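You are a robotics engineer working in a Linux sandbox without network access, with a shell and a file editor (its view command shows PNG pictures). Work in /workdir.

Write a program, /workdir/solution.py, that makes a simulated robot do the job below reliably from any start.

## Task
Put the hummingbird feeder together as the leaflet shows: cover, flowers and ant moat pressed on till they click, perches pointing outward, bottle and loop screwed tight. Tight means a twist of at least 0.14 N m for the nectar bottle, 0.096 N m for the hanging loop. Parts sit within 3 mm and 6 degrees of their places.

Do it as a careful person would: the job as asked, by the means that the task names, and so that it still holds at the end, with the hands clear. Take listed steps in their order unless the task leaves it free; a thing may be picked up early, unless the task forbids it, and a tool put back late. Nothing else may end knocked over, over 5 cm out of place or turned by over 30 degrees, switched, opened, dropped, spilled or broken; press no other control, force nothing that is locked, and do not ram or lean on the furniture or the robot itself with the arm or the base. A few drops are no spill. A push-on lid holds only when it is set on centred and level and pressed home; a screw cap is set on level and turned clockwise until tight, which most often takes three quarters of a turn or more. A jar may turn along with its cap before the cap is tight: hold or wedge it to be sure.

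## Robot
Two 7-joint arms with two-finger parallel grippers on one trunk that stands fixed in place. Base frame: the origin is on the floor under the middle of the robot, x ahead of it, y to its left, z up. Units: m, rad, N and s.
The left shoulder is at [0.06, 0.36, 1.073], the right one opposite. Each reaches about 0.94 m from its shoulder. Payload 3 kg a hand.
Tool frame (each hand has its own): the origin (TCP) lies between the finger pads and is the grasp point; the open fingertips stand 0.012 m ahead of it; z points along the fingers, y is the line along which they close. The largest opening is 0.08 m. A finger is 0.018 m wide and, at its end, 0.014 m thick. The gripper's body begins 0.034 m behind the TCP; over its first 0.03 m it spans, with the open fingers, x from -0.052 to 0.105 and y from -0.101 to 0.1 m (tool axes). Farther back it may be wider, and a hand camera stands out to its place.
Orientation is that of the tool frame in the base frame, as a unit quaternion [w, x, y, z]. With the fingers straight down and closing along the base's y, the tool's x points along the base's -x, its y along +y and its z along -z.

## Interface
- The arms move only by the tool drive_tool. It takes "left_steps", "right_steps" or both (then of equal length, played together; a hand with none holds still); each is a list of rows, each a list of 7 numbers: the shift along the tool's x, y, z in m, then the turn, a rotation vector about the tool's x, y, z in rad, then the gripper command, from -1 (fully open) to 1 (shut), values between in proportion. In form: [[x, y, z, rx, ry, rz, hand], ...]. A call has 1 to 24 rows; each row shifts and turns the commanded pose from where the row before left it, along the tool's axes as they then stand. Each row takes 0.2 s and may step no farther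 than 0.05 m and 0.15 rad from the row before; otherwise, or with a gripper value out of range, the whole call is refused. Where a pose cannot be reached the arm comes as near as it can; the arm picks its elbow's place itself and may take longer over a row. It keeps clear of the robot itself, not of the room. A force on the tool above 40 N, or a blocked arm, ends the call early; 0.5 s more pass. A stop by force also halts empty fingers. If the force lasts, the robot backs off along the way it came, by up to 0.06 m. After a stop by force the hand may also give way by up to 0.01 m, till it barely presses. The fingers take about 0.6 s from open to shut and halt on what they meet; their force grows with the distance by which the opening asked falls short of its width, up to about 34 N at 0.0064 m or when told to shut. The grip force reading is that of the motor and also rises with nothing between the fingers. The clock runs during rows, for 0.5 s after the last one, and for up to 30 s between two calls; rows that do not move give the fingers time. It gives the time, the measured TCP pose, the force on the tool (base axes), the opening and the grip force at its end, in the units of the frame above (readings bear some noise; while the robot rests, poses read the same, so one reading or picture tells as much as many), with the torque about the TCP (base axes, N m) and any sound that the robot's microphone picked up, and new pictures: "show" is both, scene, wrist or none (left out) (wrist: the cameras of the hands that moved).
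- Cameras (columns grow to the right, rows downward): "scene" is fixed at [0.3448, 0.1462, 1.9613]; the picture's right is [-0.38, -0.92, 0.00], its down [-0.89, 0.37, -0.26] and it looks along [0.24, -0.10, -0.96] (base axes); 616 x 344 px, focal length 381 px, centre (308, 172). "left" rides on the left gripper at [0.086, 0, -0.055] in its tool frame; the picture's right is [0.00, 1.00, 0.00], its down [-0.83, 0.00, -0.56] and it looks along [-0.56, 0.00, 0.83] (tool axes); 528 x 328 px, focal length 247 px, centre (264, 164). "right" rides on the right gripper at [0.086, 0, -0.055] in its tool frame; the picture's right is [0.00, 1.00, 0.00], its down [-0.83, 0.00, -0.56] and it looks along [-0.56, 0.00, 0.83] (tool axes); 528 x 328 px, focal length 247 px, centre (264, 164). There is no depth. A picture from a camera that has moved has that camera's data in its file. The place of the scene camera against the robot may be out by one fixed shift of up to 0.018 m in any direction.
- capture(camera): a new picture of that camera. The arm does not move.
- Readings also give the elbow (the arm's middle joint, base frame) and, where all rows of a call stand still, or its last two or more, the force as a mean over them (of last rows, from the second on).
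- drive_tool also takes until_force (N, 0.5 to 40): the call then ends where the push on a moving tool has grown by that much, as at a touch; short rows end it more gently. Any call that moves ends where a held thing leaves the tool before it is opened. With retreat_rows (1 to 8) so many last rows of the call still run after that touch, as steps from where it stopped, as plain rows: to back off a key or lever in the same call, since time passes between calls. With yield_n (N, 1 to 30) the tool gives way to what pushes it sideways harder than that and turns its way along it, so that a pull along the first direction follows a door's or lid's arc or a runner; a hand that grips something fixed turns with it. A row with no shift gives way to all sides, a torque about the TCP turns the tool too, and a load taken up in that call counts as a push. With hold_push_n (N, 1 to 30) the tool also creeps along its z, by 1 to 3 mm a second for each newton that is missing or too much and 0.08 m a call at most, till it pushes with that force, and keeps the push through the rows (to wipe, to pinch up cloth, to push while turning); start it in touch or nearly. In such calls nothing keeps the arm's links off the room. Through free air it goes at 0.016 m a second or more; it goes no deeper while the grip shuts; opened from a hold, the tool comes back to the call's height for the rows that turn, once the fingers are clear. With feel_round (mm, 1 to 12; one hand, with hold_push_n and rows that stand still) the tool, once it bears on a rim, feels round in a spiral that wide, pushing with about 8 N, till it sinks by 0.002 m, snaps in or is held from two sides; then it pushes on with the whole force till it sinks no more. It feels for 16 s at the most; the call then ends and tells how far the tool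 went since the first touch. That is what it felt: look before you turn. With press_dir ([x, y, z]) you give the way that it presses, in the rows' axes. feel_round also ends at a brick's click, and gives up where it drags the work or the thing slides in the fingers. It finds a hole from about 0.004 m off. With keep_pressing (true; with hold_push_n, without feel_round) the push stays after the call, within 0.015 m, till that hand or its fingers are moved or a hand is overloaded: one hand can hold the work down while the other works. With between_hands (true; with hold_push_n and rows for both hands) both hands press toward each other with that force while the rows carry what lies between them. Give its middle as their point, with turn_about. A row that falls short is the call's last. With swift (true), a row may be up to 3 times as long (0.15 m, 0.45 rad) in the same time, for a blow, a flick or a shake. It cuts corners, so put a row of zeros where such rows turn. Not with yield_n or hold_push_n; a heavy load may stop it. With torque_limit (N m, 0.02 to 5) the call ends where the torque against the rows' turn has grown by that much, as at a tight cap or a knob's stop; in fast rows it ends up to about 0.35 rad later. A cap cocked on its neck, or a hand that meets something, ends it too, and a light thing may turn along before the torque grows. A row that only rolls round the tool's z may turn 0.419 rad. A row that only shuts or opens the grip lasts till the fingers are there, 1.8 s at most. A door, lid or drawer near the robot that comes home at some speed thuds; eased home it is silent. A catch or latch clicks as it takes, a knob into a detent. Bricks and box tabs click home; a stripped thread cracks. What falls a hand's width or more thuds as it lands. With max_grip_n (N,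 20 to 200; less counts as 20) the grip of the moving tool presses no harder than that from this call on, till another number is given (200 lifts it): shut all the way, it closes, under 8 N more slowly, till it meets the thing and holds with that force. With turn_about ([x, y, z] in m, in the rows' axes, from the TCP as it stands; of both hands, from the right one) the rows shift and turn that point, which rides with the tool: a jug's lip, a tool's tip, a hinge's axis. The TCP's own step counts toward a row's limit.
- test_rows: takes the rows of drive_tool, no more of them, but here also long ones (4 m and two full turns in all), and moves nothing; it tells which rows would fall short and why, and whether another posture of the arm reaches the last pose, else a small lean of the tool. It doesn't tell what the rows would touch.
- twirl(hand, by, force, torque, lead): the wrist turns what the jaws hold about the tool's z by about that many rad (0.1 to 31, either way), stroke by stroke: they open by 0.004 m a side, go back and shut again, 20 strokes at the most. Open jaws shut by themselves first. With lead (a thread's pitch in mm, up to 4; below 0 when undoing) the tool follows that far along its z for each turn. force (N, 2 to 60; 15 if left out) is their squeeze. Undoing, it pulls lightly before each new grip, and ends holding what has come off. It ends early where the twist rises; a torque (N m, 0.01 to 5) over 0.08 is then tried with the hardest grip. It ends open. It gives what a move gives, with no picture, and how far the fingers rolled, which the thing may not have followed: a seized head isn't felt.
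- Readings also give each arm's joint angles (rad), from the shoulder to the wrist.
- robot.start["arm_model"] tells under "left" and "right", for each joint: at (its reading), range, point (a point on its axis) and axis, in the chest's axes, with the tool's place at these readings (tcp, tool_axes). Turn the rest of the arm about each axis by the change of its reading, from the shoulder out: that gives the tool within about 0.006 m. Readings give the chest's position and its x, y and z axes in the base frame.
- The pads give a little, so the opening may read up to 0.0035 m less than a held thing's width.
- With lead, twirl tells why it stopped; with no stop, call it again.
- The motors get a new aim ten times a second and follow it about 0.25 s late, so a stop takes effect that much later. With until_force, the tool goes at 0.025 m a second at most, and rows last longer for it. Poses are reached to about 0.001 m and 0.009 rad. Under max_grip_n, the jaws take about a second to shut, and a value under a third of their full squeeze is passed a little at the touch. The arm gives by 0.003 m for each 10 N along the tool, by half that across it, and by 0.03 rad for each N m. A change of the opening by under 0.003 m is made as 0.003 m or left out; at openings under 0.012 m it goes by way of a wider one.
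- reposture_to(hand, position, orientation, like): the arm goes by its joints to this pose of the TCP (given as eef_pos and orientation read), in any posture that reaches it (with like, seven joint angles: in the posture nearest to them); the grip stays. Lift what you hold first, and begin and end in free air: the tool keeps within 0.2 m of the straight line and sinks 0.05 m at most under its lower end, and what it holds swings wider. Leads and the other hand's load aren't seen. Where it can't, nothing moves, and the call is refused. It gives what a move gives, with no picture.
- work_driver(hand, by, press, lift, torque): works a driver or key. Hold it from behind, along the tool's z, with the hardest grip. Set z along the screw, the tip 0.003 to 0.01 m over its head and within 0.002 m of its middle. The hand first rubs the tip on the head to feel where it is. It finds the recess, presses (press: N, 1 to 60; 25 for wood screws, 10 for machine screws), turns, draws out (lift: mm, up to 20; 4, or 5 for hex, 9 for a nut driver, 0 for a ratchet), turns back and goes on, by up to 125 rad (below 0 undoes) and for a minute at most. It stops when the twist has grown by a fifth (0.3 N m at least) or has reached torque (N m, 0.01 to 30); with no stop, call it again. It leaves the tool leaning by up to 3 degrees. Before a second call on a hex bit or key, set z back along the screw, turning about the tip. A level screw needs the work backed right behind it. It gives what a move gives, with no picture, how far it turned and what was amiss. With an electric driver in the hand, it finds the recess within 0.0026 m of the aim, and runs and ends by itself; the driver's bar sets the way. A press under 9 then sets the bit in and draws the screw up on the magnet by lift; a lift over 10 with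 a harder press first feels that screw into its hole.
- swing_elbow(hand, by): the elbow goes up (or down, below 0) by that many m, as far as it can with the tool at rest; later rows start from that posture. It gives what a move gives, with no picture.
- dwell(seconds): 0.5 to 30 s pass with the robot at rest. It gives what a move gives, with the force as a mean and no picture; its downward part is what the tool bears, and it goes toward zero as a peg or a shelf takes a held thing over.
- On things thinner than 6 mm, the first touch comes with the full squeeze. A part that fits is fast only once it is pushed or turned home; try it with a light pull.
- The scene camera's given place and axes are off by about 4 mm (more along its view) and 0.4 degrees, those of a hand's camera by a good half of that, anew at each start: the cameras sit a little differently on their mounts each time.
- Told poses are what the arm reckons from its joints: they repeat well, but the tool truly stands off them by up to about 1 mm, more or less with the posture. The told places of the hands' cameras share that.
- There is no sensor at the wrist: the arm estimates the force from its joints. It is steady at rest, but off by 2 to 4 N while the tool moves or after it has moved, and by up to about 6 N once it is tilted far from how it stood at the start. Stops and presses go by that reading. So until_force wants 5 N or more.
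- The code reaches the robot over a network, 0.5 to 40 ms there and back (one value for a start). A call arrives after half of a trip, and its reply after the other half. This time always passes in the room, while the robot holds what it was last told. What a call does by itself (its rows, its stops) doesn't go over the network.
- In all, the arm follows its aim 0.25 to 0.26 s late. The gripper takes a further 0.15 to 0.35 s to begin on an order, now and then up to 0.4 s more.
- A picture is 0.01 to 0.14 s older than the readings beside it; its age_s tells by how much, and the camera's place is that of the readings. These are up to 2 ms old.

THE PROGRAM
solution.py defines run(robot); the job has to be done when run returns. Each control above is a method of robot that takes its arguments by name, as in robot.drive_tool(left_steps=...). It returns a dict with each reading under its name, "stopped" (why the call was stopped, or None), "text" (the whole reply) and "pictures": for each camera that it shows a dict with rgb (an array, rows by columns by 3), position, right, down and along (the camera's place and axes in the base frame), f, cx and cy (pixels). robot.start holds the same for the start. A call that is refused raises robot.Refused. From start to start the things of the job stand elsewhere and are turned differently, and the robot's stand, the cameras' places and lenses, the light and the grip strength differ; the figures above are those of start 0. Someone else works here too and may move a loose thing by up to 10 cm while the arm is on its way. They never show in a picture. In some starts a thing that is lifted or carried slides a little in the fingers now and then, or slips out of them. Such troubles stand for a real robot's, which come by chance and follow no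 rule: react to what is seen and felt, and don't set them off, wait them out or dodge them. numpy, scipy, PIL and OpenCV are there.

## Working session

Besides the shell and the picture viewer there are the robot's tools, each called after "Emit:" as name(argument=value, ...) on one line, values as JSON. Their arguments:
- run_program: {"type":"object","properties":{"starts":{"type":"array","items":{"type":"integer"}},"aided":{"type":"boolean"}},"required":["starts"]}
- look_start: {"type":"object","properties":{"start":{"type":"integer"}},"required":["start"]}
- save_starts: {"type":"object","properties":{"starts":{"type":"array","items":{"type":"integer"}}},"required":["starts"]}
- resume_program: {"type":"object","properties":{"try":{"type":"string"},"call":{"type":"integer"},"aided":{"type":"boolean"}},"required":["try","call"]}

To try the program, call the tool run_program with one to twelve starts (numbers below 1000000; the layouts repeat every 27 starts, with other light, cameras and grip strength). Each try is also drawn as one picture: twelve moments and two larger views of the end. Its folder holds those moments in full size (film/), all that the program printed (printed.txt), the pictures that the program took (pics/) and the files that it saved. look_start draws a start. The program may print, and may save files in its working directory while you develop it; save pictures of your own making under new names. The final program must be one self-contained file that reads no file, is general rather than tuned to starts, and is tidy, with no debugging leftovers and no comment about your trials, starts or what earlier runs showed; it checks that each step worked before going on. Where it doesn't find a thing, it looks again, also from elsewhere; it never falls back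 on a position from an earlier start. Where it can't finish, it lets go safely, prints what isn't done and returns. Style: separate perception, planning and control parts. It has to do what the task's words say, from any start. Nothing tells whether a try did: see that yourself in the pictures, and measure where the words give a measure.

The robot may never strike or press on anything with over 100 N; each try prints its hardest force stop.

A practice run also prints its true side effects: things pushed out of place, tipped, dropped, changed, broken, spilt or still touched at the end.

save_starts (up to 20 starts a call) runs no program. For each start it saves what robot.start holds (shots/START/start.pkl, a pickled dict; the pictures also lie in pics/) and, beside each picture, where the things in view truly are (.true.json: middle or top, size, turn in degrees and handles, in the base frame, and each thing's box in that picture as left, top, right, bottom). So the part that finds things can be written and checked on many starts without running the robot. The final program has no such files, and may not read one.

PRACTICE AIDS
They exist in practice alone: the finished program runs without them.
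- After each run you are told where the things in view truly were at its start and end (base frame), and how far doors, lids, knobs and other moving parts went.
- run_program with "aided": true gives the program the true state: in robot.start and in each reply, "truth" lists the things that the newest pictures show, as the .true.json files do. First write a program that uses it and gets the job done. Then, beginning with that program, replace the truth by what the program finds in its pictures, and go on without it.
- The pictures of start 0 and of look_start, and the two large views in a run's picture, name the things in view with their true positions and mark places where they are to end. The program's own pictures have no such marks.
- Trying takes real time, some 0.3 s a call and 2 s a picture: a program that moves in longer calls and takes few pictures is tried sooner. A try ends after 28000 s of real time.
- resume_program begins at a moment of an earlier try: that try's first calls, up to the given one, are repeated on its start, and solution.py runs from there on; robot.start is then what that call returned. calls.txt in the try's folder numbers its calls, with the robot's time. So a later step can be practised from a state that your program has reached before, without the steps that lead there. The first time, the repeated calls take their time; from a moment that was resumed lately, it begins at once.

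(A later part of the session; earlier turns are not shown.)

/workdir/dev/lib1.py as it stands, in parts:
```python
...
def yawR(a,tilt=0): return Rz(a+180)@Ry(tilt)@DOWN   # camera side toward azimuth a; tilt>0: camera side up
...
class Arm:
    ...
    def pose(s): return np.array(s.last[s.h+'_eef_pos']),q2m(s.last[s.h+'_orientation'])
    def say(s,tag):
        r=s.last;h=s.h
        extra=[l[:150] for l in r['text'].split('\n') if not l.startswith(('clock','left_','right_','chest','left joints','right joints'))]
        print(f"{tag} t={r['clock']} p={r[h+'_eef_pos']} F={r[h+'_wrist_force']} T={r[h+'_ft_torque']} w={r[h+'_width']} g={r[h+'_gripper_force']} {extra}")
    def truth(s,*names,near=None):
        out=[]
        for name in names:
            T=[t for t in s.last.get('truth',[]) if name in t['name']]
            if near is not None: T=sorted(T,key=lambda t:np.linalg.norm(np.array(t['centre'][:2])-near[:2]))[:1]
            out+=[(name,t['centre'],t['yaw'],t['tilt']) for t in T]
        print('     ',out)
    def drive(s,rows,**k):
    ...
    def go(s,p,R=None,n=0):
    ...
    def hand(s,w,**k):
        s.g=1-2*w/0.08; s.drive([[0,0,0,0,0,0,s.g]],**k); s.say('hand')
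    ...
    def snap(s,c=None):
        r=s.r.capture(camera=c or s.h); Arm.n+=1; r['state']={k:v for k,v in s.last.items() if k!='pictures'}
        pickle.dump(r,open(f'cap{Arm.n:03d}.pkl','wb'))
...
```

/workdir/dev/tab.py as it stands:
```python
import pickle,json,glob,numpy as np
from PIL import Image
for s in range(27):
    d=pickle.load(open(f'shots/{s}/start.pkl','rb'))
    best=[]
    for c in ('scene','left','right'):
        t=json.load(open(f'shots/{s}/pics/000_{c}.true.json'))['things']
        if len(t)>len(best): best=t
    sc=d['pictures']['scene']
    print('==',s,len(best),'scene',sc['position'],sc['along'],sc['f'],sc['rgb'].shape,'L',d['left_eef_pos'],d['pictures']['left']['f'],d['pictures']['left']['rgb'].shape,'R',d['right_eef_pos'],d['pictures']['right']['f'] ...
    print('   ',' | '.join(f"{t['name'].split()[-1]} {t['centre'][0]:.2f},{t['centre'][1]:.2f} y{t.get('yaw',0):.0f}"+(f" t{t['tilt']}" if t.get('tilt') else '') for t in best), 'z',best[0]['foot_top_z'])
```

```bash
cd /workdir; cat dev/fit0.py; echo -----; cat dev/caps.py dev/sheet.py; echo ----; python dev/tab.py | head -150
```

```text
import sys,numpy as np,cv2,math
sys.path.insert(0,'/workdir/dev')
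from caps import *
from scipy.spatial.transform import Rotation as Rot
from scipy.optimize import least_squares
from scipy.ndimage import map_coordinates
def rv(v): return Rot.from_rotvec(v).as_matrix()
def Rz(a): return rv([0,0,a])
def ring(r,z,n=48,c=(0,0),ph=0):
    a=np.arange(n)*2*np.pi/n+ph
    return np.c_[c[0]+r*np.cos(a),c[1]+r*np.sin(a),np.full(n,z)]
def lathe(prof,n=48,c=(0,0),ph=0): return np.vstack([ring(r,z,n,c,ph) for r,z in prof])
def box(x0,x1,y0,y1,z0,z1): return np.array([[x,y,z] for x in (x0,x1) for y in (y0,y1) for z in (z0,z1)])
def ball(c,r):
    k=np.arange(60)+.5; z=1-2*k/60; a=k*2.39996
    return np.array(c)+r*np.c_[np.sqrt(1-z*z)*np.cos(a),np.sqrt(1-z*z)*np.sin(a),z]
def cam(p,he):
    R=np.c_[p['right'],p['down'],p['along']]
    return R@rv(he[3:6]),p['position']+R@he[:3],p['f']*(1+(he[6] if len(he)>6 else 0))
def proj(p,he,X):
    R,t,f=cam(p,he); c=(X-t)@R
    return np.c_[c[:,0]/c[:,2]*f+p['cx']-.5,c[:,1]/c[:,2]*f+p['cy']-.5]
def contour(uvs,step=2.0,gap=1.0,use=None):
    hulls=[];off=0
    for uv in uvs:
        idx=cv2.convexHull(uv.astype(np.float32),returnPoints=False)[:,0]
        P=uv[idx];E=np.roll(P,-1,0)-P;L=np.maximum(np.linalg.norm(E,axis=1),1e-9)
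        N=np.c_[E[:,1],-E[:,0]]/L[:,None]
        hulls.append((idx+off,P,E,L,N));off+=len(uv)
    out=[]
    for i,(idx,P,E,L,N) in enumerate(hulls):
        if use is not None and i not in use: continue
        cum=np.r_[0,np.cumsum(L)];s=np.arange(step/2,cum[-1],step);k=np.searchsorted(cum,s)-1;t=(s-cum[k])/L[k]
        u=P[k]+E[k]*t[:,None];n=N[k];ok=np.ones(len(s),bool)
        for j,(_,P2,_,_,N2) in enumerate(hulls):
            if j!=i:
                for g in (0.15,gap*2): ok&=((u+n*g)@N2.T-(P2*N2).sum(1)).max(1)>0
        out.append((idx[k][ok],np.roll(idx,-1)[k][ok],t[ok],u[ok],n[ok]))
    return [np.concatenate(x) for x in zip(*out)]
def edges(F,u,n,L):
    s=np.arange(-L-1,L+1.01,0.5);T=np.c_[-n[:,1],n[:,0]]
    pr=0
    for w in (-0.7,0,0.7):
        q=u[:,None]+n[:,None]*s[None,:,None]+T[:,None]*w
        pr=pr+map_coordinates(F,[q[...,1],q[...,0]],order=1,mode='nearest')/3
    g=pr[:,3:]-pr[:,:-3];sm=(s[3:]+s[:-3])/2
    k=np.clip((g*np.exp(-.5*(sm/(L*1.2))**2)).argmax(1),1,g.shape[1]-2);i=np.arange(len(u))
    a,b,c=g[i,k-1],g[i,k],g[i,k+1]
    d=sm[k]+0.5*np.clip(0.5*(a-c)/np.minimum(a-2*b+c,-1e-6),-1,1)
    return d,b
def fit(jobs,x0,free,iters=(6,4,3,2,2,2),thr=12):
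    """jobs: (pic,F,hename,fn(x)->pieces world,use)"""
    x=dict(x0)
    def he(x,h): return np.array([x[h+k] for k in ('x','y','z','rx','ry','rz','f')])
    for L in iters:
        obs=[]
        for p,F,h,fn,use in jobs:
            a,b,t,u,n=contour([proj(p,he(x,h),V) for V in fn(x)],use=use)
            d,g=edges(F,u,n,L);ok=(g>thr)&(u[:,0]>3)&(u[:,0]<524)&(u[:,1]>3)&(u[:,1]<324)
            obs.append((a[ok],b[ok],t[ok,None],(u+n*d[:,None])[ok],n[ok]))
        def res(v,split=False):
            y=dict(x);y.update(zip(free,v));r=[];cache={}
            for (p,F,h,fn,use),(a,b,t,m,n) in zip(jobs,obs):
                if fn not in cache: cache[fn]=np.vstack(fn(y))
                uv=proj(p,he(y,h),cache[fn]);r.append(((uv[a]*(1-t)+uv[b]*t-m)*n).sum(1))
            if split: return r
            return np.r_[np.concatenate(r),[(y[k]-x0[k])*30 for k in free]]
        s=least_squares(res,[x[k] for k in free],loss='cauchy',f_scale=max(0.3,L/8),x_scale=1e-3,diff_step=None,max_nfev=15)
        x.update(zip(free,s.x))
    print('mad',[round(float(np.median(abs(r))),2) for r in res(s.x,True)])
    return x,he
def overlay(p,hev,pieces,half,scale,g=0.7,c=(264,164),inner=False):
    x0,y0=int(c[0]-half),int(c[1]-half)
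    im=gam(cv2.resize(p['rgb'][y0:y0+2*half,x0:x0+2*half],None,fx=scale,fy=scale,interpolation=cv2.INTER_CUBIC),g).copy()
    uvs=[proj(p,hev,V) for V in pieces]
    us=[contour(uvs,1.5)[3]] if not inner else [contour([v],1.5)[3] for v in uvs]
    for u in us:
        for q in (u-[x0,y0]+.5)*scale-.5: cv2.circle(im,(int(round(q[0])),int(round(q[1]))),1,(0,255,255),-1)
    return im[::-1,::-1]
def chan(p,w): return cv2.GaussianBlur((p['rgb'].astype(np.float32)@np.array(w,np.float32)),(0,0),0.6)
def show(x,keys): print({k:round(float(x[k])*1000,2) for k in keys})
-----
import sys,pickle,glob,cv2,numpy as np
sys.path.insert(0,'/workdir/dev')
from sheet import sheet
def load(run):
    out=[]
    for f in sorted(glob.glob(f'/workdir/runs/{run}/cap*.pkl')):
        r=pickle.load(open(f,'rb')); out.append(list(r['pictures'].values())[0])
    return out
def crop(p,half,scale):
    im=p['rgb']; c=im[max(0,164-half):164+half,264-half:264+half]
    return cv2.resize(c,None,fx=scale,fy=scale,interpolation=cv2.INTER_CUBIC)[::-1,::-1]
def gam(im,g=0.6): return (255*(im/255.)**g).astype(np.uint8)
import pickle,sys,numpy as np,cv2
def sheet(ims,cols,out,scale=1):
    h=max(i.shape[0] for i in ims);w=max(i.shape[1] for i in ims)
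    rows=(len(ims)+cols-1)//cols
    S=np.zeros((rows*h,cols*w,3),np.uint8)
    for k,i in enumerate(ims):
        S[k//cols*h:k//cols*h+i.shape[0],k%cols*w:k%cols*w+i.shape[1]]=i
    if scale!=1: S=cv2.resize(S,None,fx=scale,fy=scale,interpolation=cv2.INTER_CUBIC)
    cv2.imwrite(out,S[...,::-1])
if __name__=='__main__':
    for g in range(3):
        ims=[]
        for s in range(g*9,g*9+9):
            d=pickle.load(open(f'shots/{s}/start.pkl','rb'))
            im=d['pictures']['scene']['rgb'].copy()
            cv2.putText(im,str(s),(5,20),0,0.7,(0,255,0),2)
            ims.append(im)
        sheet(ims,3,f'dev/scene{g}.png')
----
== 0 15 scene [0.3448 0.1462 1.9613] [ 0.2432 -0.1002 -0.9648] 380.9 (344, 616, 3) L [0.4944, 0.1723, 1.168] 246.8 (328, 528, 3) R [0.5271, -0.3204, 1.1389] 246.8
    base 0.68,-0.23 y-169 | perch 0.60,0.11 y-64 | perch 0.71,0.21 y-162 | perch 0.60,0.33 y-11 | perch 0.61,0.39 y5 | cover 0.64,-0.03 y94 | flower 0.82,-0.10 y127 | flower 0.65,0.22 y-151 | flower 0.71,0.40 y16 | flower 0.67,0.31 y73 | bottle 0.89,-0.26 y-78 t90 | moat 0.87,-0.39 y114 | loop 0.72,-0.36 y-82 t106 | leaflet 0.87,0.21 y-90 | drawer 0.71,-0.24 y0 z [0.885, 0.911]
== 1 15 scene [0.2591 0.7186 1.5094] [ 0.3662 -0.7293 -0.5779] 472.6 (344, 616, 3) L [0.5104, 0.1421, 1.2158] 246.8 (328, 528, 3) R [0.6317, -0.2875, 1.1418] 246.8
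    base 0.70,-0.23 y-90 | perch 0.57,-0.24 y-18 | perch 0.65,0.34 y131 | perch 0.57,0.11 y-112 | perch 0.63,0.17 y3 | cover 0.57,-0.02 y53 | flower 0.69,0.29 y-80 | flower 0.57,0.17 y-71 | flower 0.53,0.26 y42 | flower 0.62,0.24 y-175 | bottle 0.84,-0.38 y-109 t90 | moat 0.84,-0.24 y-53 | loop 0.68,-0.39 y-174 t106 | drawer 0.66,-0.29 y0 | leaflet 0.82,0.16 y-90 z [0.885, 0.911]
== 2 16 scene [0.2056 0.7937 1.2561] [ 0.4963 -0.8156 -0.2974] 469.0 (344, 616, 3) L [0.5343, 0.3076, 1.1248] 246.8 (328, 528, 3) R [0.5202, -0.1382, 1.1275] 246.8
    base 0.68,-0.26 y173 | perch 0.66,-0.12 y-172 | perch 0.59,0.22 y-69 | perch 0.61,0.39 y-110 | perch 0.68,0.17 y-57 | cover 0.67,0.03 y-64 | flower 0.72,0.37 y63 | flower 0.74,-0.10 y135 | flower 0.72,0.27 y50 | flower 0.65,0.32 y1 | bottle 0.84,-0.33 y-104 t90 | moat 0.94,-0.22 y96 | loop 0.81,-0.16 y-164 t106 | leaflet 0.87,0.20 y-90 | drawer 0.71,0.20 y0 | drawer 0.71,-0.24 y0 z [0.885, 0.911]
== 3 13 scene [0.106  0.7336 1.8041] [ 0.4754 -0.6243 -0.6198] 472.6 (344, 616, 3) L [0.4779, 0.0804, 1.2152] 246.8 (328, 528, 3) R [0.4437, -0.2982, 1.1818] 246.8
    base 0.88,-0.29 y146 | perch 0.60,-0.31 y-78 | perch 0.71,0.06 y136 | perch 0.74,0.18 y179 | perch 0.64,0.20 y126 | cover 0.67,-0.14 y87 | flower 0.69,-0.01 y-34 | flower 0.62,-0.02 y168 | flower 0.66,0.12 y19 | flower 0.65,0.26 y-79 | bottle 0.82,-0.49 y-95 t90 | moat 0.67,-0.36 y-149 | loop 0.69,-0.51 y145 t106 z [0.885, 0.911]
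== 4 14 scene [ 0.2814 -0.6332  1.5204] [ 0.4828  0.6699 -0.564 ] 472.6 (344, 616, 3) L [0.5948, 0.2741, 1.2194] 246.8 (328, 528, 3) R [0.6304, -0.2655, 1.2026] 246.8
    base 0.95,-0.18 y-153 | perch 0.76,0.23 y-46 | perch 0.77,0.42 y102 | perch 0.75,0.36 y-11 | perch 0.66,0.43 y-70 | cover 0.71,0.07 y-64 | flower 0.65,0.20 y130 | flower 0.70,0.19 y-121 | flower 0.67,0.28 y170 | flower 0.66,0.32 y88 | bottle 0.84,-0.37 y170 t90 | moat 0.71,-0.13 y-5 | loop 0.80,-0.12 y-90 t106 | leaflet 0.92,0.26 y-90 z [0.885, 0.911]
== 5 13 scene [0.1564 1.0821 2.1997] [ 0.3193 -0.6452 -0.6941] 472.6 (344, 616, 3) L [0.5033, 0.2469, 1.2137] 246.8 (328, 528, 3) R [0.6317, -0.289, 1.2209] 246.8
    base 0.77,-0.27 y-49 | perch 0.78,0.06 y7 | perch 0.66,0.24 y-93 | perch 0.75,0.21 y-78 | perch 0.76,0.33 y158 | cover 0.73,-0.06 y-101 | flower 0.70,0.30 y-24 | flower 0.73,0.04 y-104 | flower 0.67,0.08 y-34 | flower 0.65,0.16 y-88 | bottle 0.89,-0.46 y153 t90 | moat 0.73,-0.46 y40 | loop 0.94,-0.26 y-83 t106 z [0.885, 0.911]
== 6 15 scene [-0.057  -0.7446  1.2915] [ 0.7006  0.6583 -0.2753] 472.6 (344, 616, 3) L [0.5339, 0.1861, 1.1393] 246.8 (328, 528, 3) R [0.4985, -0.248, 1.2109] 246.8
    base 0.71,-0.24 y-169 | perch 0.87,-0.14 y43 | perch 0.69,0.24 y-173 | perch 0.62,0.25 y-89 | perch 0.66,0.07 y-127 | cover 0.62,-0.04 y86 | flower 0.54,0.36 y-7 | flower 0.68,0.13 y107 | flower 0.64,0.34 y-158 | flower 0.54,0.15 y86 | bottle 0.81,-0.39 y-8 t90 | moat 0.71,-0.48 y44 | loop 0.57,-0.27 y-45 t106 | leaflet 0.82,0.16 y-90 | drawer 0.66,0.15 y0 z [0.885, 0.911]
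== 7 16 scene [0.1737 0.6157 1.6641] [ 0.5099 -0.5491 -0.6622] 427.9 (344, 616, 3) L [0.5928, 0.1951, 1.1774] 246.8 (328, 528, 3) R [0.5831, -0.3367, 1.1399] 246.8
    base 0.65,-0.28 y-110 | perch 0.67,0.04 y75 | perch 0.67,0.20 y-106 | perch 0.62,0.31 y110 | perch 0.64,0.39 y134 | cover 0.62,-0.08 y-108 | flower 0.62,0.10 y-89 | flower 0.56,0.10 y-69 | flower 0.56,0.24 y45 | flower 0.56,0.31 y35 | bottle 0.83,-0.17 y-130 t90 | moat 0.87,-0.39 y60 | loop 0.80,-0.26 y-171 t106 | leaflet 0.82,0.21 y-90 | drawer 0.66,-0.24 y0 | drawer 0.66,0.20 y0 z [0.885, 0.911]
== 8 16 scene [0.2614 0.7289 1.6131] [ 0.3098 -0.6618 -0.6827] 433.7 (344, 616, 3) L [0.5921, 0.2114, 1.1562] 246.8 (328, 528, 3) R [0.5634, -0.1757, 1.1304] 246.8
    base 0.73,-0.16 y-96 | perch 0.60,0.15 y-79 | perch 0.59,0.24 y-167 | perch 0.60,0.33 y84 | perch 0.57,0.40 y-111 | cover 0.58,0.02 y81 | flower 0.54,0.13 y5 | flower 0.51,0.18 y60 | flower 0.50,0.33 y-79 | flower 0.63,0.40 y84 | bottle 0.84,-0.41 y-124 t90 | moat 0.49,-0.10 y154 | loop 0.54,-0.40 y88 t106 | leaflet 0.77,0.21 y-90 | drawer 0.61,-0.24 y0 | drawer 0.61,0.20 y0 z [0.885, 0.911]
== 9 14 scene [-0.1173 -1.0328  1.4349] [ 0.6022  0.7251 -0.334 ] 472.6 (344, 616, 3) L [0.5032, 0.2712, 1.2206] 246.8 (328, 528, 3) R [0.5444, -0.1581, 1.2244] 246.8
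    base 0.65,-0.17 y3 | perch 0.67,0.14 y3 | perch 0.84,-0.15 y-176 | perch 0.67,0.27 y178 | perch 0.68,0.35 y129 | cover 0.61,0.02 y172 | flower 0.65,0.20 y-73 | flower 0.56,0.13 y-54 | flower 0.61,0.31 y159 | flower 0.55,0.29 y41 | bottle 0.63,-0.44 y21 t90 | moat 0.86,-0.37 y25 | loop 0.79,-0.29 y64 t106 | leaflet 0.82,0.16 y-90 z [0.885, 0.911]
== 10 15 scene [ 0.0808 -0.7314  1.2886] [ 0.6696  0.6756 -0.3086] 472.6 (344, 616, 3) L [0.569, 0.245, 1.1305] 246.8 (328, 528, 3) R [0.5513, -0.324, 1.2096] 246.8
    base 0.83,-0.27 y141 | perch 0.86,-0.09 y-57 | perch 0.72,0.20 y-54 | perch 0.77,-0.11 y-25 | perch 0.60,0.13 y-106 | cover 0.62,-0.04 y112 | flower 0.66,0.17 y180 | flower 0.71,0.26 y-1 | flower 0.70,0.32 y162 | flower 0.71,0.37 y-164 | bottle 0.64,-0.42 y-73 t90 | moat 0.85,-0.45 y151 | loop 0.67,-0.21 y174 t106 | leaflet 0.87,0.16 y-90 | drawer 0.71,0.15 y0 z [0.885, 0.911]
== 11 15 scene [0.419  0.1197 1.9197] [ 0.2517 -0.0583 -0.966 ] 410.2 (344, 616, 3) L [0.5171, 0.141, 1.1296] 246.8 (328, 528, 3) R [0.5827, -0.2759, 1.183] 246.8
    base 0.74,-0.27 y-160 | perch 0.74,0.11 y177 | perch 0.74,0.17 y-176 | perch 0.68,0.15 y-167 | perch 0.71,0.25 y-78 | cover 0.72,-0.04 y-72 | flower 0.79,0.12 y17 | flower 0.78,0.30 y-81 | flower 0.64,0.26 y55 | flower 0.69,0.34 y-22 | bottle 0.96,-0.18 y-109 t90 | moat 0.84,-0.43 y81 | loop 0.91,-0.33 y13 t106 | leaflet 0.92,0.16 y-90 | drawer 0.76,0.15 y0 z [0.885, 0.911]
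== 12 16 scene [-0.0764 -0.7188  1.3743] [ 0.6917  0.6164 -0.3762] 472.6 (344, 616, 3) L [0.6274, 0.2168, 1.145] 246.8 (328, 528, 3) R [0.5091, -0.2934, 1.1718] 246.8
    base 0.66,-0.29 y91 | perch 0.64,0.09 y-99 | perch 0.81,-0.24 y159 | perch 0.62,0.19 y-93 | perch 0.62,0.31 y-30 | cover 0.55,-0.02 y87 | flower 0.55,0.10 y-107 | flower 0.54,0.16 y-60 | flower 0.60,0.24 y-170 | flower 0.55,0.24 y121 | bottle 0.77,-0.46 y144 t90 | moat 0.62,-0.46 y-24 | loop 0.52,-0.23 y-32 t106 | leaflet 0.77,0.16 y-90 | drawer 0.61,0.15 y0 | drawer 0.61,-0.29 y0 z [0.885, 0.911]
== 13 15 scene [ 0.0213 -0.7678  1.4303] [ 0.6788  0.6088 -0.4106] 472.6 (344, 616, 3) L [0.5252, 0.0864, 1.1457] 246.8 (328, 528, 3) R [0.5221, -0.2736, 1.1873] 246.8
    base 0.84,-0.33 y171 | perch 0.64,0.14 y-105 | perch 0.69,0.11 y-176 | perch 0.66,0.26 y23 | perch 0.70,0.17 y-3 | cover 0.64,-0.21 y-148 | flower 0.67,0.02 y-88 | flower 0.83,-0.21 y-83 | flower 0.65,-0.04 y5 | flower 0.60,0.08 y44 | bottle 0.93,-0.50 y-142 t90 | moat 0.67,-0.37 y88 | loop 0.79,-0.51 y-110 t106 | leaflet 0.87,0.06 y-90 | drawer 0.71,0.05 y0 z [0.885, 0.911]
== 14 15 scene [0.0929 0.9556 1.7031] [ 0.4066 -0.6929 -0.5954] 472.6 (344, 616, 3) L [0.4717, 0.2331, 1.1829] 246.8 (328, 528, 3) R [0.5739, -0.2593, 1.1253] 246.8
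    base 0.70,-0.18 y1 | perch 0.63,0.40 y8 | perch 0.66,0.15 y-80 | perch 0.61,0.22 y75 | perch 0.66,0.29 y-127 | cover 0.58,0.01 y29 | flower 0.55,0.16 y-107 | flower 0.60,0.28 y-163 | flower 0.54,0.28 y5 | flower 0.56,0.37 y98 | bottle 0.85,-0.19 y-115 t90 | moat 0.71,-0.33 y-84 | loop 0.61,-0.37 y-169 t102 | drawer 0.66,-0.24 y0 | leaflet 0.82,0.21 y-90 z [0.885, 0.911]
== 15 14 scene [0.109  0.5608 1.5101] [ 0.5943 -0.5158 -0.617 ] 472.6 (344, 616, 3) L [0.5548, 0.2061, 1.1988] 246.8 (328, 528, 3) R [0.5301, -0.1826, 1.2074] 246.8
    base 0.80,-0.24 y-110 | perch 0.73,0.04 y-159 | perch 0.69,0.19 y18 | perch 0.63,0.25 y171 | perch 0.67,0.31 y66 | cover 0.61,-0.03 y84 | flower 0.65,0.08 y-131 | flower 0.74,0.15 y-96 | flower 0.59,0.12 y97 | flower 0.60,0.33 y-46 | bottle 0.75,-0.44 y-74 t90 | moat 0.62,-0.35 y37 | loop 0.61,-0.18 y136 t106 | leaflet 0.87,0.16 y-90 z [0.885, 0.911]
== 16 15 scene [-0.0765  0.8631  2.2546] [ 0.4253 -0.529  -0.7344] 472.6 (344, 616, 3) L [0.5137, 0.1735, 1.1636] 246.8 (328, 528, 3) R [0.5291, -0.3737, 1.1536] 246.8
    base 0.75,-0.28 y-90 | perch 0.76,-0.16 y-59 | perch 0.73,0.19 y157 | perch 0.60,0.17 y-90 | perch 0.71,0.25 y73 | cover 0.62,-0.06 y25 | flower 0.65,0.11 y-131 | flower 0.59,0.09 y-104 | flower 0.60,0.32 y158 | flower 0.59,0.26 y-157 | bottle 0.81,-0.48 y86 t90 | moat 0.89,-0.34 y-75 | loop 0.60,-0.52 y-131 t102 | leaflet 0.87,0.11 y-90 | drawer 0.71,-0.34 y0 z [0.885, 0.911]
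== 17 13 scene [0.4724 0.6362 1.5634] [ 0.2133 -0.7327 -0.6462] 329.6 (344, 616, 3) L [0.4926, 0.186, 1.2084] 246.8 (328, 528, 3) R [0.5526, -0.3, 1.1631] 246.8
    base 0.73,-0.37 y-106 | perch 0.67,-0.21 y-94 | perch 0.71,0.14 y-57 | perch 0.66,0.26 y-6 | perch 0.65,0.32 y-4 | cover 0.72,-0.07 y-65 | flower 0.65,0.08 y-101 | flower 0.69,0.20 y-62 | flower 0.76,0.25 y49 | flower 0.79,0.05 y-43 | bottle 0.78,-0.55 y-100 t90 | moat 0.66,-0.53 y111 | loop 0.94,-0.18 y16 t102 z [0.885, 0.911]
== 18 15 scene [-0.0966 -0.7472  1.3268] [ 0.7404  0.5908 -0.3207] 472.6 (344, 616, 3) L [0.6546, 0.1394, 1.1912] 246.8 (328, 528, 3) R [0.5326, -0.3924, 1.1941] 246.8
    base 0.70,-0.28 y3 | perch 0.74,-0.10 y-105 | perch 0.60,0.12 y-7 | perch 0.52,0.10 y107 | perch 0.60,0.32 y-67 | cover 0.57,-0.03 y-70 | flower 0.57,-0.25 y79 | flower 0.52,0.17 y-92 | flower 0.51,0.28 y-67 | flower 0.51,0.35 y169 | bottle 0.80,-0.45 y-56 t90 | moat 0.55,-0.39 y-96 | loop 0.64,-0.45 y164 t106 | leaflet 0.77,0.16 y-90 | drawer 0.61,0.15 y0 z [0.885, 0.911]
== 19 15 scene [-0.1587 -1.051   1.6994] [ 0.6097  0.5954 -0.5232] 472.6 (344, 616, 3) L [0.482, 0.055, 1.1868] 246.8 (328, 528, 3) R [0.5653, -0.4052, 1.1996] 246.8
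    base 0.56,-0.36 y-28 | perch 0.62,-0.05 y168 | perch 0.58,0.06 y155 | perch 0.56,0.16 y36 | perch 0.62,0.19 y-86 | cover 0.58,-0.15 y85 | flower 0.51,-0.02 y-65 | flower 0.52,0.09 y-177 | flower 0.57,0.27 y-130 | flower 0.62,0.11 y-174 | bottle 0.81,-0.39 y-46 t90 | moat 0.78,-0.56 y35 | loop 0.76,-0.28 y100 t106 | leaflet 0.77,0.06 y-90 | drawer 0.61,-0.39 y0 z [0.885, 0.911]
== 20 16 scene [-0.057  -1.0957  1.3936] [ 0.6049  0.7358 -0.3045] 472.6 (344, 616, 3) L [0.5601, 0.0955, 1.1402] 246.8 (328, 528, 3) R [0.5623, -0.3566, 1.1679] 246.8
    base 0.84,-0.37 y95 | perch 0.61,-0.02 y-137 | perch 0.71,-0.27 y-148 | perch 0.71,0.12 y163 | perch 0.60,0.18 y-163 | cover 0.63,-0.15 y-163 | flower 0.69,0.19 y80 | flower 0.68,-0.03 y-101 | flower 0.60,0.11 y17 | flower 0.74,0.21 y-162 | bottle 0.67,-0.47 y28 t90 | moat 0.81,-0.54 y-8 | loop 0.70,-0.38 y99 t106 | leaflet 0.87,0.06 y-90 | drawer 0.71,0.05 y0 | drawer 0.71,-0.39 y0 z [0.885, 0.911]
== 21 15 scene [ 0.2573 -0.1837  1.9715] [ 0.3761  0.1651 -0.9118] 472.6 (344, 616, 3) L [0.5983, 0.2577, 1.1668] 246.8 (328, 528, 3) R [0.4499, -0.2592, 1.1914] 246.8
    base 0.65,-0.28 y74 | perch 0.68,0.12 y-114 | perch 0.64,0.19 y165 | perch 0.62,0.25 y178 | perch 0.59,0.35 y91 | cover 0.60,-0.00 y-79 | flower 0.58,0.12 y4 | flower 0.58,0.18 y-71 | flower 0.68,0.30 y49 | flower 0.55,0.29 y27 | bottle 0.86,-0.44 y137 t90 | moat 0.73,-0.47 y119 | loop 0.79,-0.32 y-132 t106 | leaflet 0.82,0.16 y-90 | drawer 0.66,0.15 y0 z [0.885, 0.911]
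== 22 16 scene [0.1978 0.6213 1.6286] [ 0.4415 -0.4806 -0.7577] 467.8 (344, 616, 3) L [0.5782, 0.3166, 1.1915] 246.8 (328, 528, 3) R [0.5179, -0.2115, 1.1478] 246.8
    base 0.59,-0.17 y113 | perch 0.78,-0.06 y5 | perch 0.66,0.20 y-73 | perch 0.63,0.35 y173 | perch 0.54,0.38 y2 | cover 0.62,0.07 y-69 | flower 0.59,0.23 y-80 | flower 0.63,0.46 y-89 | flower 0.55,0.47 y152 | flower 0.64,0.28 y-127 | bottle 0.83,-0.20 y-141 t90 | moat 0.71,-0.35 y-106 | loop 0.61,-0.34 y-168 t106 | leaflet 0.82,0.24 y-91 | drawer 0.66,-0.19 y0 | drawer 0.66,0.25 y0 z [0.885, 0.911]
== 23 15 scene [0.3332 0.6858 1.5348] [ 0.2871 -0.7275 -0.6232] 406.7 (344, 616, 3) L [0.6023, 0.2725, 1.1993] 246.8 (328, 528, 3) R [0.6338, -0.2636, 1.1535] 246.8
    base 0.80,-0.27 y134 | perch 0.80,-0.10 y71 | perch 0.64,0.15 y-168 | perch 0.54,0.31 y159 | perch 0.64,0.26 y-89 | cover 0.62,-0.05 y-67 | flower 0.67,0.10 y-69 | flower 0.58,0.08 y-65 | flower 0.56,0.19 y-15 | flower 0.66,0.35 y-36 | bottle 0.62,-0.42 y103 t90 | moat 0.76,-0.47 y143 | loop 0.59,-0.27 y-4 t106 | leaflet 0.82,0.16 y-90 | drawer 0.66,-0.29 y0 z [0.885, 0.911]
== 24 16 scene [0.174 0.613 1.568] [ 0.4755 -0.5813 -0.6603] 472.6 (344, 616, 3) L [0.5471, 0.1895, 1.1801] 246.8 (328, 528, 3) R [0.5881, -0.2855, 1.1727] 246.8
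    base 0.58,-0.20 y78 | perch 0.67,0.10 y74 | perch 0.72,-0.09 y-111 | perch 0.63,0.16 y141 | perch 0.58,0.25 y-75 | cover 0.60,-0.01 y-2 | flower 0.59,0.08 y2 | flower 0.69,0.32 y-11 | flower 0.55,0.14 y163 | flower 0.61,0.34 y128 | bottle 0.73,-0.40 y160 t90 | moat 0.73,-0.26 y-50 | loop 0.56,-0.39 y-3 t106 | leaflet 0.82,0.16 y-90 | drawer 0.66,-0.29 y0 | drawer 0.66,0.15 y0 z [0.885, 0.911]
== 25 15 scene [0.309  0.7119 1.6045] [ 0.3331 -0.6395 -0.6929] 432.4 (344, 616, 3) L [0.5846, 0.2709, 1.2092] 246.8 (328, 528, 3) R [0.5316, -0.2242, 1.1283] 246.8
    base 0.83,-0.10 y-87 | perch 0.74,0.24 y-177 | perch 0.66,0.22 y75 | perch 0.63,0.31 y101 | perch 0.71,0.40 y-97 | cover 0.64,0.06 y-36 | flower 0.61,-0.10 y-75 | flower 0.60,0.21 y-158 | flower 0.65,0.37 y-167 | flower 0.64,0.43 y-26 | bottle 0.82,-0.28 y-24 t90 | moat 0.66,-0.17 y105 | loop 0.65,-0.30 y144 t106 | leaflet 0.87,0.26 y-90 | drawer 0.71,-0.19 y0 z [0.885, 0.911]
== 26 14 scene [0.2208 0.6151 1.5191] [ 0.4765 -0.6125 -0.6307] 469.4 (344, 616, 3) L [0.5404, 0.1588, 1.2291] 246.8 (328, 528, 3) R [0.5154, -0.2097, 1.1524] 246.8
    base 0.73,-0.19 y-89 | perch 0.87,-0.11 y-100 | perch 0.63,0.16 y-160 | perch 0.74,0.20 y-168 | perch 0.66,0.24 y-110 | cover 0.67,0.05 y-96 | flower 0.70,-0.07 y-72 | flower 0.61,-0.05 y-153 | flower 0.60,0.34 y135 | flower 0.59,0.28 y167 | bottle 0.88,-0.35 y-32 t90 | moat 0.69,-0.44 y4 | loop 0.75,-0.37 y102 t106 | leaflet 0.87,0.16 y-90 z [0.885, 0.911]
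```

```bash
cd /workdir; tail -12 runs/010_start0/calls.txt | cut -c1-260; ls runs/010_start0 runs/010_start0/film; tail -30 runs/010_start0/printed.txt | cut -c1-400
```

```text
100 128.4 s drive_tool
101 129.7 s drive_tool
102 131.1 s drive_tool
103 132.4 s drive_tool
104 133.8 s drive_tool
105 135.2 s drive_tool
106 136.6 s drive_tool
107 156.7 s twirl
108 170.8 s twirl
109 192.1 s twirl
110 206.2 s twirl
111 206.3 s capture
runs/010_start0:
calls.txt
cap001.pkl
cap002.pkl
cap003.pkl
cap004.pkl
film
film.png
pics
printed.txt
solution.py

runs/010_start0/film:
00_34s.png
01_45s.png
02_56s.png
03_70s.png
04_83s.png
05_94s.png
06_99s.png
07_112s.png
08_127s.png
09_157s.png
10_192s.png
11_206s.png
turn t=131.1 p=[0.6548, -0.0199, 1.0121] F=[0.2, 0.7, 6.4] T=[0.23, 0.02, 0.06] w=0.0543 g=32.5 []
      [('bottle', [0.655, -0.02, 0.983], -135.0, 0), ('base', [0.655, -0.02, 0.898], 134.0, 0)]
turn t=132.4 p=[0.6549, -0.0199, 1.0121] F=[-0.1, 0.8, 6.1] T=[0.1, 0.04, 0.1] w=0.0543 g=32.6 []
      [('bottle', [0.655, -0.02, 0.983], -163.0, 0), ('base', [0.655, -0.02, 0.898], 134.0, 0)]
turn t=133.8 p=[0.655, -0.02, 1.0118] F=[-1.6, -1.5, 8.8] T=[-0.15, 0.07, 0.06] w=0.0543 g=32.5 []
      [('bottle', [0.655, -0.02, 0.982], 168.0, 0), ('base', [0.655, -0.02, 0.898], 134.0, 0)]
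turn t=135.2 p=[0.6549, -0.0201, 1.0113] F=[-1.3, -2.1, 7.7] T=[-0.04, -0.09, 0.13] w=0.0543 g=33.0 []
      [('bottle', [0.655, -0.02, 0.982], 139.0, 0), ('base', [0.655, -0.02, 0.898], 134.0, 0)]
turn t=136.6 p=[0.6548, -0.0202, 1.011] F=[-1.8, -2.1, 5.3] T=[-0.08, -0.04, 0.07] w=0.0543 g=32.4 []
      [('bottle', [0.655, -0.02, 0.982], 111.0, 0), ('base', [0.655, -0.02, 0.898], 134.0, 0)]
twirl t=156.7 p=[0.654, -0.0197, 1.01] F=[-1.7, 0.0, -1.3] T=[0.05, -0.16, 0.12] w=0.069 g=0.0 ['fingers rolled: 1.501', 'strokes: 2']
: [[1.0, 0.0, 0.0], [0.0, 1.0, 0.0], [0.0, 0.0, 1.0]]
fingers rolled: 1.501
strokes: 2
      [('bottle', [0.654, -0.019, 0.981], 25.0, 0), ('base', [0.654, -0.019, 0.898], 106.0, 0)]
twirl t=170.8 p=[0.6534, -0.0201, 1.0093] F=[-0.5, -1.2, -0.2] T=[0.17, -0.06, 0.07] w=0.0699 g=0.1 ['fingers rolled: 1.501', 'strokes: 2']
: [[1.0, 0.0, 0.0], [0.0, 1.0, 0.0], [0.0, 0.0, 1.0]]
fingers rolled: 1.501
strokes: 2
      [('bottle', [0.653, -0.02, 0.98], -61.0, 0), ('base', [0.653, -0.02, 0.898], 81.0, 0)]
twirl t=192.1 p=[0.6536, -0.0207, 1.0086] F=[-0.3, -0.1, -0.4] T=[0.07, -0.04, -0.01] w=0.0693 g=0.1 ['fingers rolled: 1.501', 'strokes: 2']
: [[1.0, 0.0, 0.0], [0.0, 1.0, 0.0], [0.0, 0.0, 1.0]]
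fingers rolled: 1.501
strokes: 2
      [('bottle', [0.653, -0.02, 0.98], -147.0, 0), ('base', [0.653, -0.02, 0.898], 59.0, 0)]
twirl t=206.2 p=[0.6535, -0.0211, 1.0081] F=[-0.8, -1.8, -0.3] T=[0.19, 0.1, -0.05] w=0.0708 g=0.2 ['fingers rolled: 1.501', 'strokes: 2']
: [[1.0, 0.0, 0.0], [0.0, 1.0, 0.0], [0.0, 0.0, 1.0]]
fingers rolled: 1.501
strokes: 2
      [('bottle', [0.653, -0.021, 0.979], 127.0, 0), ('base', [0.653, -0.021, 0.898], 35.0, 0)]
```

```bash
cd /workdir; cat dev/lib1.py > solution.py; cat >> solution.py <<'E'

def run(robot):
    r=Arm(robot,'right'); r.g=1-2*0.07/0.08
    print(robot.start.keys())
    r.last=robot.dwell(seconds=0.5); r.cp,r.cR=r.pose(); r.say('s'); print(r.last['right_joint angles'])
    p=r.pose()[0]
    r.go(p,yawR(0),0); r.go(p,yawR(300),0)
    print(r.last['right_joint angles'],r.last["right joints allow a turn about the tool's z of"])
    r.hand(0)
    for i in range(14):
        st=r.drive([[0,0,0,0,0,0.06,1]]*4,hold_push_n=18,torque_limit=0.25); r.say('turn'); r.truth('bottle','base')
        print(np.degrees(np.arctan2(r.pose()[1][1,0],r.pose()[1][0,0])))
        if st: print(r.last['stopped'])
    r.snap()
E
```

```text
(no output)
```

Emit:
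resume_program(try="010_start0", call=110, aided=true)

```text
start 0: the program ran to its end; ended at 224 s after 19 calls; force stops 0; side effects: feeder bottle is still touched; picture: runs/011_start0/film.png
truly, at the start (base frame, m): feeder base middle [0.675, -0.231, 0.898], turned -169.0 degrees; feeder perch middle [0.603, 0.113, 0.893], turned -64.0 degrees; feeder perch middle [0.714, 0.215, 0.893], turned -162.0 degrees; feeder perch middle [0.598, 0.333, 0.893], turned -11.0 degrees; feeder perch middle [0.608, 0.389, 0.893], turned 5.0 degrees; feeder cover middle [0.635, -0.03, 0.898], turned 94.0 degrees; feeder flower middle [0.821, -0.099, 0.892], turned 127.0 degrees; feeder flower middle [0.652, 0.221, 0.892], turned -151.0 degrees; feeder flower middle [0.71, 0.4, 0.892], turned 16.0 degrees; feeder flower middle [0.666, 0.309, 0.892], turned 73.0 degrees; nectar bottle middle [0.894, -0.263, 0.913], turned -78.0 degrees; ant moat middle [0.874, -0.394, 0.902], turned 114.0 degrees; hanging loop middle [0.717, -0.363, 0.893], turned -82.0 degrees; feeder leaflet middle [0.87, 0.21, 1.018], turned -90.0 degrees; gift tag drawer middle [0.708, -0.243, 0.754], slid to 0.0 (shut 0.0, open 0.28)
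truly, at the end (base frame, m): feeder base middle [0.653, -0.021, 0.898], turned 35.0 degrees; feeder perch middle [0.603, 0.113, 0.893], turned -64.0 degrees; feeder perch middle [0.714, 0.215, 0.893], turned -162.0 degrees; feeder perch middle [0.598, 0.333, 0.893], turned -11.0 degrees; feeder perch middle [0.608, 0.389, 0.893], turned 5.0 degrees; feeder cover middle [0.653, -0.021, 0.92], turned -54.0 degrees; feeder flower middle [0.821, -0.099, 0.892], turned 127.0 degrees; feeder flower middle [0.691, 0.006, 0.923], turned 35.0 degrees; feeder flower middle [0.71, 0.4, 0.892], turned 16.0 degrees; feeder flower middle [0.666, 0.309, 0.892], turned 73.0 degrees; nectar bottle middle [0.653, -0.021, 0.979], turned 127.0 degrees; ant moat middle [0.874, -0.394, 0.902], turned 114.0 degrees; hanging loop middle [0.717, -0.363, 0.893], turned -82.0 degrees; feeder leaflet middle [0.87, 0.21, 1.018], turned -90.0 degrees; gift tag drawer middle [0.708, -0.243, 0.754], slid to 0.0 (shut 0.0, open 0.28); ribbon drawer middle [0.708, 0.203, 0.754], slid to 0.0 (shut 0.0, open 0.28)
truly, parts that move: gift tag drawer slides from 0 (shut) to 280 (open) mm: 0 at the start, 0 to 0 on the way, 0 at the end; ribbon drawer slides from 0 (shut) to 280 (open) mm: 0 at the start, 0 to 0 on the way, 0 at the end; streamer drawer slides from 0 (shut) to 280 (open) mm: 0 at the start, 0 to 0 on the way, 0 at the end
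, -1.0] T=[0.02, -0.08, -0.02] w=0.0558 g=33.6 ['right hand out of reach, approached as far as the arm can: row 1 (row 1: joint 7 at its end (1 is at the shoulder); short by 0.0 m and 0.052 rad)']
      [('bottle', [0.653, -0.021, 0.979], 127.0, 0), ('base', [0.653, -0.021, 0.898], 35.0, 0)]
56.20559949734104
turn t=220.5 p=[0.6527, -0.0216, 1.0075] F=[-1.1, -0.9, -0.9] T=[0.0, -0.11, -0.02] w=0.0558 g=33.7 ['right hand out of reach, approached as far as the arm can: row 1 (row 1: joint 7 at its end (1 is at the shoulder); short by 0.0 m and 0.052 rad)']
      [('bottle', [0.653, -0.021, 0.979], 127.0, 0), ('base', [0.653, -0.021, 0.898], 35.0, 0)]
56.20559949734104
turn t=221.2 p=[0.6527, -0.0216, 1.0075] F=[-1.1, -0.8, -1.0] T=[0.01, -0.1, -0.03] w=0.0558 g=33.9 ['right hand out of reach, approached as far as the arm can: row 1 (row 1: joint 7 at its end (1 is at the shoulder); short by 0.0 m and 0.052 rad)']
      [('bottle', [0.653, -0.021, 0.979], 127.0, 0), ('base', [0.653, -0.021, 0.898], 35.0, 0)]
56.20559949734104
turn t=222.0 p=[0.6527, -0.0216, 1.0075] F=[-0.9, -0.8, -0.9] T=[-0.01, -0.08, -0.03] w=0.0558 g=34.2 ['right hand out of reach, approached as far as the arm can: row 1 (row 1: joint 7 at its end (1 is at the shoulder); short by 0.0 m and 0.052 rad)']
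      [('bottle', [0.653, -0.021, 0.979], 127.0, 0), ('base', [0.653, -0.021, 0.898], 35.0, 0)]
56.20559949734104
turn t=222.7 p=[0.6527, -0.0216, 1.0075] F=[-1.1, -0.9, -1.0] T=[0.01, -0.11, -0.03] w=0.0558 g=33.5 ['right hand out of reach, approached as far as the arm can: row 1 (row 1: joint 7 at its end (1 is at the shoulder); short by 0.0 m and 0.052 rad)']
      [('bottle', [0.653, -0.021, 0.979], 127.0, 0), ('base', [0.653, -0.021, 0.898], 35.0, 0)]
56.20559949734104
turn t=223.5 p=[0.6527, -0.0216, 1.0075] F=[-1.1, -0.9, -1.0] T=[0.02, -0.09, -0.03] w=0.0558 g=34.1 ['right hand out of reach, approached as far as the arm can: row 1 (row 1: joint 7 at its end (1 is at the shoulder); short by 0.0 m and 0.052 rad)']
      [('bottle', [0.653, -0.021, 0.979], 127.0, 0), ('base', [0.653, -0.021, 0.898], 35.0, 0)]
56.20559949734104
turn t=224.2 p=[0.6527, -0.0216, 1.0075] F=[-1.2, -0.9, -0.9] T=[0.02, -0.11, -0.03] w=0.0558 g=34.5 ['right hand out of reach, approached as far as the arm can: row 1 (row 1: joint 7 at its end (1 is at the shoulder); short by 0.0 m and 0.052 rad)']
      [('bottle', [0.653, -0.021, 0.979], 127.0, 0), ('base', [0.653, -0.021, 0.898], 35.0, 0)]
56.20559949734104
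```

```bash
cd /workdir; head -12 runs/011_start0/printed.txt | cut -c1-300; cat dev/lib1.py > solution.py; cat >> solution.py <<'E'

def run(robot):
    r=Arm(robot,'right'); r.g=1-2*0.07/0.08
    r.last=robot.dwell(seconds=0.5); r.cp,r.cR=r.pose()
    p=r.pose()[0]
    for a in (120,220,320): r.go(p,yawR(a),0)
    r.go(p,yawR(320),2)
    print(r.last['right_joint angles'],r.last["right joints allow a turn about the tool's z of"])
    r.hand(0)
    for i in range(16):
        st=r.drive([[0,0,0,0,0,0.06,1]]*4,hold_push_n=18,torque_limit=0.25); r.say('turn'); r.truth('bottle','base')
        print(np.degrees(np.arctan2(r.pose()[1][1,0],r.pose()[1][0,0])))
        if st: print(r.last['stopped'])
    r.snap()
E
```

```text
dict_keys(['stopped', 'text', 'clock', 'left_eef_pos', 'left_orientation', 'left_wrist_force', 'left_mean force', 'left_ft_torque', 'left_width', 'left_gripper_force', 'left_joint angles', 'left_elbow', 'right_eef_pos', 'right_orientation', 'right_wrist_force', 'right_mean force', 'right_ft_torque',
s t=207.3 p=[0.6533, -0.0213, 1.0078] F=[-0.7, -1.7, -0.5] T=[0.16, 0.1, -0.04] w=0.0708 g=0.1 []
[0.586, 0.475, -0.084, 1.569, 0.051, 1.107, 1.634]
  go err [-0.1 -0.8 -0.6] [ 0.   0.  56.2] [1.403, 1.534, -1.848, 1.489, 1.557, 1.85, 2.068]
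  go err [ 0.2 -0.2 -0.3] [-1.000e-01  1.000e-01  1.162e+02] [1.403, 1.534, -1.848, 1.485, 1.557, 1.85, 2.07]
[1.403, 1.534, -1.848, 1.485, 1.557, 1.85, 2.07] [0.0, -5.76]
hand t=213.8 p=[0.6531, -0.0216, 1.0074] F=[-1.5, -0.5, -1.3] T=[-0.05, -0.01, -0.02] w=0.0558 g=33.9 []
turn t=214.5 p=[0.6531, -0.0216, 1.0074] F=[-1.5, -0.6, -1.2] T=[-0.04, -0.01, -0.03] w=0.0558 g=33.4 ['right hand out of reach, approached as far as the arm can: row 1 (row 1: joint 7 at its end (1 is at the shoulder); short by 0.0 m and 0.052 rad)']
      [('bottle', [0.653, -0.021, 0.979], 127.0, 0), ('base', [0.653, -0.021, 0.898], 35.0, 0)]
56.20559949734104
turn t=215.2 p=[0.6531, -0.0216, 1.0074] F=[-1.5, -0.6, -1.1] T=[-0.04, -0.01, -0.03] w=0.0558 g=34.0 ['right hand out of reach, approached as far as the arm can: row 1 (row 1: joint 7 at its end (1 is at the shoulder); short by 0.0 m and 0.052 rad)']
      [('bottle', [0.653, -0.021, 0.979], 127.0, 0), ('base', [0.653, -0.021, 0.898], 35.0, 0)]
```

Emit:
resume_program(try="010_start0", call=110, aided=true)

```text
start 0: the program ran to its end; ended at 240 s after 25 calls; force stops 0; side effects: feeder bottle is still touched; picture: runs/012_start0/film.png
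truly, at the start (base frame, m): feeder base middle [0.675, -0.231, 0.898], turned -169.0 degrees; feeder perch middle [0.603, 0.113, 0.893], turned -64.0 degrees; feeder perch middle [0.714, 0.215, 0.893], turned -162.0 degrees; feeder perch middle [0.598, 0.333, 0.893], turned -11.0 degrees; feeder perch middle [0.608, 0.389, 0.893], turned 5.0 degrees; feeder cover middle [0.635, -0.03, 0.898], turned 94.0 degrees; feeder flower middle [0.821, -0.099, 0.892], turned 127.0 degrees; feeder flower middle [0.652, 0.221, 0.892], turned -151.0 degrees; feeder flower middle [0.71, 0.4, 0.892], turned 16.0 degrees; feeder flower middle [0.666, 0.309, 0.892], turned 73.0 degrees; nectar bottle middle [0.894, -0.263, 0.913], turned -78.0 degrees; ant moat middle [0.874, -0.394, 0.902], turned 114.0 degrees; hanging loop middle [0.717, -0.363, 0.893], turned -82.0 degrees; feeder leaflet middle [0.87, 0.21, 1.018], turned -90.0 degrees; gift tag drawer middle [0.708, -0.243, 0.754], slid to 0.0 (shut 0.0, open 0.28)
truly, at the end (base frame, m): feeder base middle [0.654, -0.02, 0.898], turned 35.0 degrees; feeder perch middle [0.603, 0.113, 0.893], turned -64.0 degrees; feeder perch middle [0.714, 0.215, 0.893], turned -162.0 degrees; feeder perch middle [0.598, 0.333, 0.893], turned -11.0 degrees; feeder perch middle [0.608, 0.389, 0.893], turned 5.0 degrees; feeder cover middle [0.654, -0.02, 0.92], turned -54.0 degrees; feeder flower middle [0.821, -0.099, 0.892], turned 127.0 degrees; feeder flower middle [0.692, 0.007, 0.923], turned 35.0 degrees; feeder flower middle [0.71, 0.4, 0.892], turned 16.0 degrees; feeder flower middle [0.666, 0.309, 0.892], turned 73.0 degrees; nectar bottle middle [0.654, -0.02, 0.976], turned -93.0 degrees; ant moat middle [0.874, -0.394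, 0.902], turned 114.0 degrees; hanging loop middle [0.717, -0.363, 0.893], turned -82.0 degrees; feeder leaflet middle [0.87, 0.21, 1.018], turned -90.0 degrees; ribbon drawer middle [0.708, 0.203, 0.754], slid to 0.0 (shut 0.0, open 0.28); gift tag drawer middle [0.708, -0.243, 0.754], slid to 0.0 (shut 0.0, open 0.28)
truly, parts that move: gift tag drawer slides from 0 (shut) to 280 (open) mm: 0 at the start, 0 to 0 on the way, 0 at the end; ribbon drawer slides from 0 (shut) to 280 (open) mm: 0 at the start, 0 to 0 on the way, 0 at the end
-0.2, 0.16, 0.03] w=0.0543 g=34.1 []
      [('bottle', [0.653, -0.02, 0.978], 58.0, 0), ('base', [0.653, -0.02, 0.898], 35.0, 0)]
-108.55118668019566
turn t=226.5 p=[0.6536, -0.0206, 1.0075] F=[-3.5, -1.6, 16.9] T=[0.16, 0.3, 0.1] w=0.0543 g=34.0 []
      [('bottle', [0.654, -0.02, 0.978], 45.0, 0), ('base', [0.654, -0.02, 0.898], 35.0, 0)]
-121.84632160621992
turn t=227.9 p=[0.6535, -0.0204, 1.0073] F=[-4.4, -1.7, 17.8] T=[0.09, 0.02, 0.09] w=0.0543 g=34.4 []
      [('bottle', [0.654, -0.02, 0.978], 31.0, 0), ('base', [0.654, -0.02, 0.898], 35.0, 0)]
-136.05661900883163
turn t=229.2 p=[0.6534, -0.0203, 1.0072] F=[-4.3, -2.7, 17.7] T=[0.13, 0.03, 0.1] w=0.0543 g=33.6 []
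      [('bottle', [0.654, -0.02, 0.978], 17.0, 0), ('base', [0.654, -0.02, 0.898], 35.0, 0)]
-149.7310788552555
turn t=230.6 p=[0.6537, -0.0201, 1.007] F=[-3.2, -2.8, 18.2] T=[0.18, 0.32, 0.12] w=0.0543 g=33.5 []
      [('bottle', [0.654, -0.02, 0.978], 4.0, 0), ('base', [0.654, -0.02, 0.898], 35.0, 0)]
-163.20496461596406
turn t=231.9 p=[0.6536, -0.0199, 1.0066] F=[-2.7, -2.3, 15.7] T=[0.19, 0.1, 0.08] w=0.0543 g=33.4 []
      [('bottle', [0.654, -0.02, 0.977], -10.0, 0), ('base', [0.654, -0.02, 0.898], 35.0, 0)]
-177.25044483260692
turn t=233.3 p=[0.6535, -0.0198, 1.0064] F=[-1.6, 0.2, 18.4] T=[0.11, 0.05, 0.06] w=0.0543 g=34.5 []
      [('bottle', [0.654, -0.02, 0.977], -24.0, 0), ('base', [0.654, -0.02, 0.898], 35.0, 0)]
168.86385223007807
turn t=234.6 p=[0.6536, -0.0198, 1.0063] F=[-2.2, 0.9, 17.7] T=[-0.13, -0.21, 0.03] w=0.0543 g=33.9 []
      [('bottle', [0.654, -0.02, 0.977], -38.0, 0), ('base', [0.654, -0.02, 0.898], 35.0, 0)]
155.4020096988593
turn t=235.9 p=[0.6537, -0.0196, 1.0061] F=[-1.1, 1.2, 18.5] T=[-0.03, 0.0, 0.09] w=0.0543 g=33.9 []
      [('bottle', [0.654, -0.02, 0.977], -51.0, 0), ('base', [0.654, -0.02, 0.898], 35.0, 0)]
141.8252245718233
turn t=237.3 p=[0.6538, -0.0196, 1.006] F=[-1.0, 0.3, 17.2] T=[-0.09, 0.24, 0.17] w=0.0543 g=34.6 []
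      [('bottle', [0.654, -0.02, 0.977], -65.0, 0), ('base', [0.654, -0.02, 0.898], 35.0, 0)]
127.79194252411972
turn t=238.7 p=[0.6539, -0.0195, 1.0058] F=[-1.3, 0.2, 17.3] T=[0.01, 0.14, 0.05] w=0.0543 g=33.4 []
      [('bottle', [0.654, -0.02, 0.977], -79.0, 0), ('base', [0.654, -0.02, 0.898], 35.0, 0)]
114.08172977007486
turn t=240.4 p=[0.654, -0.0195, 1.0056] F=[-2.3, 0.8, 17.4] T=[0.05, 0.0, 0.2] w=0.0543 g=34.1 []
      [('bottle', [0.654, -0.02, 0.976], -93.0, 0), ('base', [0.654, -0.02, 0.898], 35.0, 0)]
100.30064719746589
```

```bash
cd /workdir; tail -3 runs/012_start0/calls.txt; cat dev/lib1.py > solution.py; cat >> solution.py <<'E'

def run(robot):
    r=Arm(robot,'right'); r.g=1
    r.last=robot.dwell(seconds=0.5); r.cp,r.cR=r.pose()
    r.hand(0.07)
    p=r.pose()[0]
    for a in (160,240,320): r.go(p,yawR(a),0)
    r.go(p,yawR(320),2)
    r.hand(0)
    for i in range(12):
        st=r.drive([[0,0,0,0,0,0.03,1]]*4,hold_push_n=18,torque_limit=0.25 if i<8 else 0.6); r.say('turn'); r.truth('bottle','base')
        print(np.degrees(np.arctan2(r.pose()[1][1,0],r.pose()[1][0,0])))
        if st: print(r.last['stopped'])
    r.snap()
E
```

```text
133 238.7 s drive_tool
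134 240.4 s drive_tool
135 240.4 s capture
```

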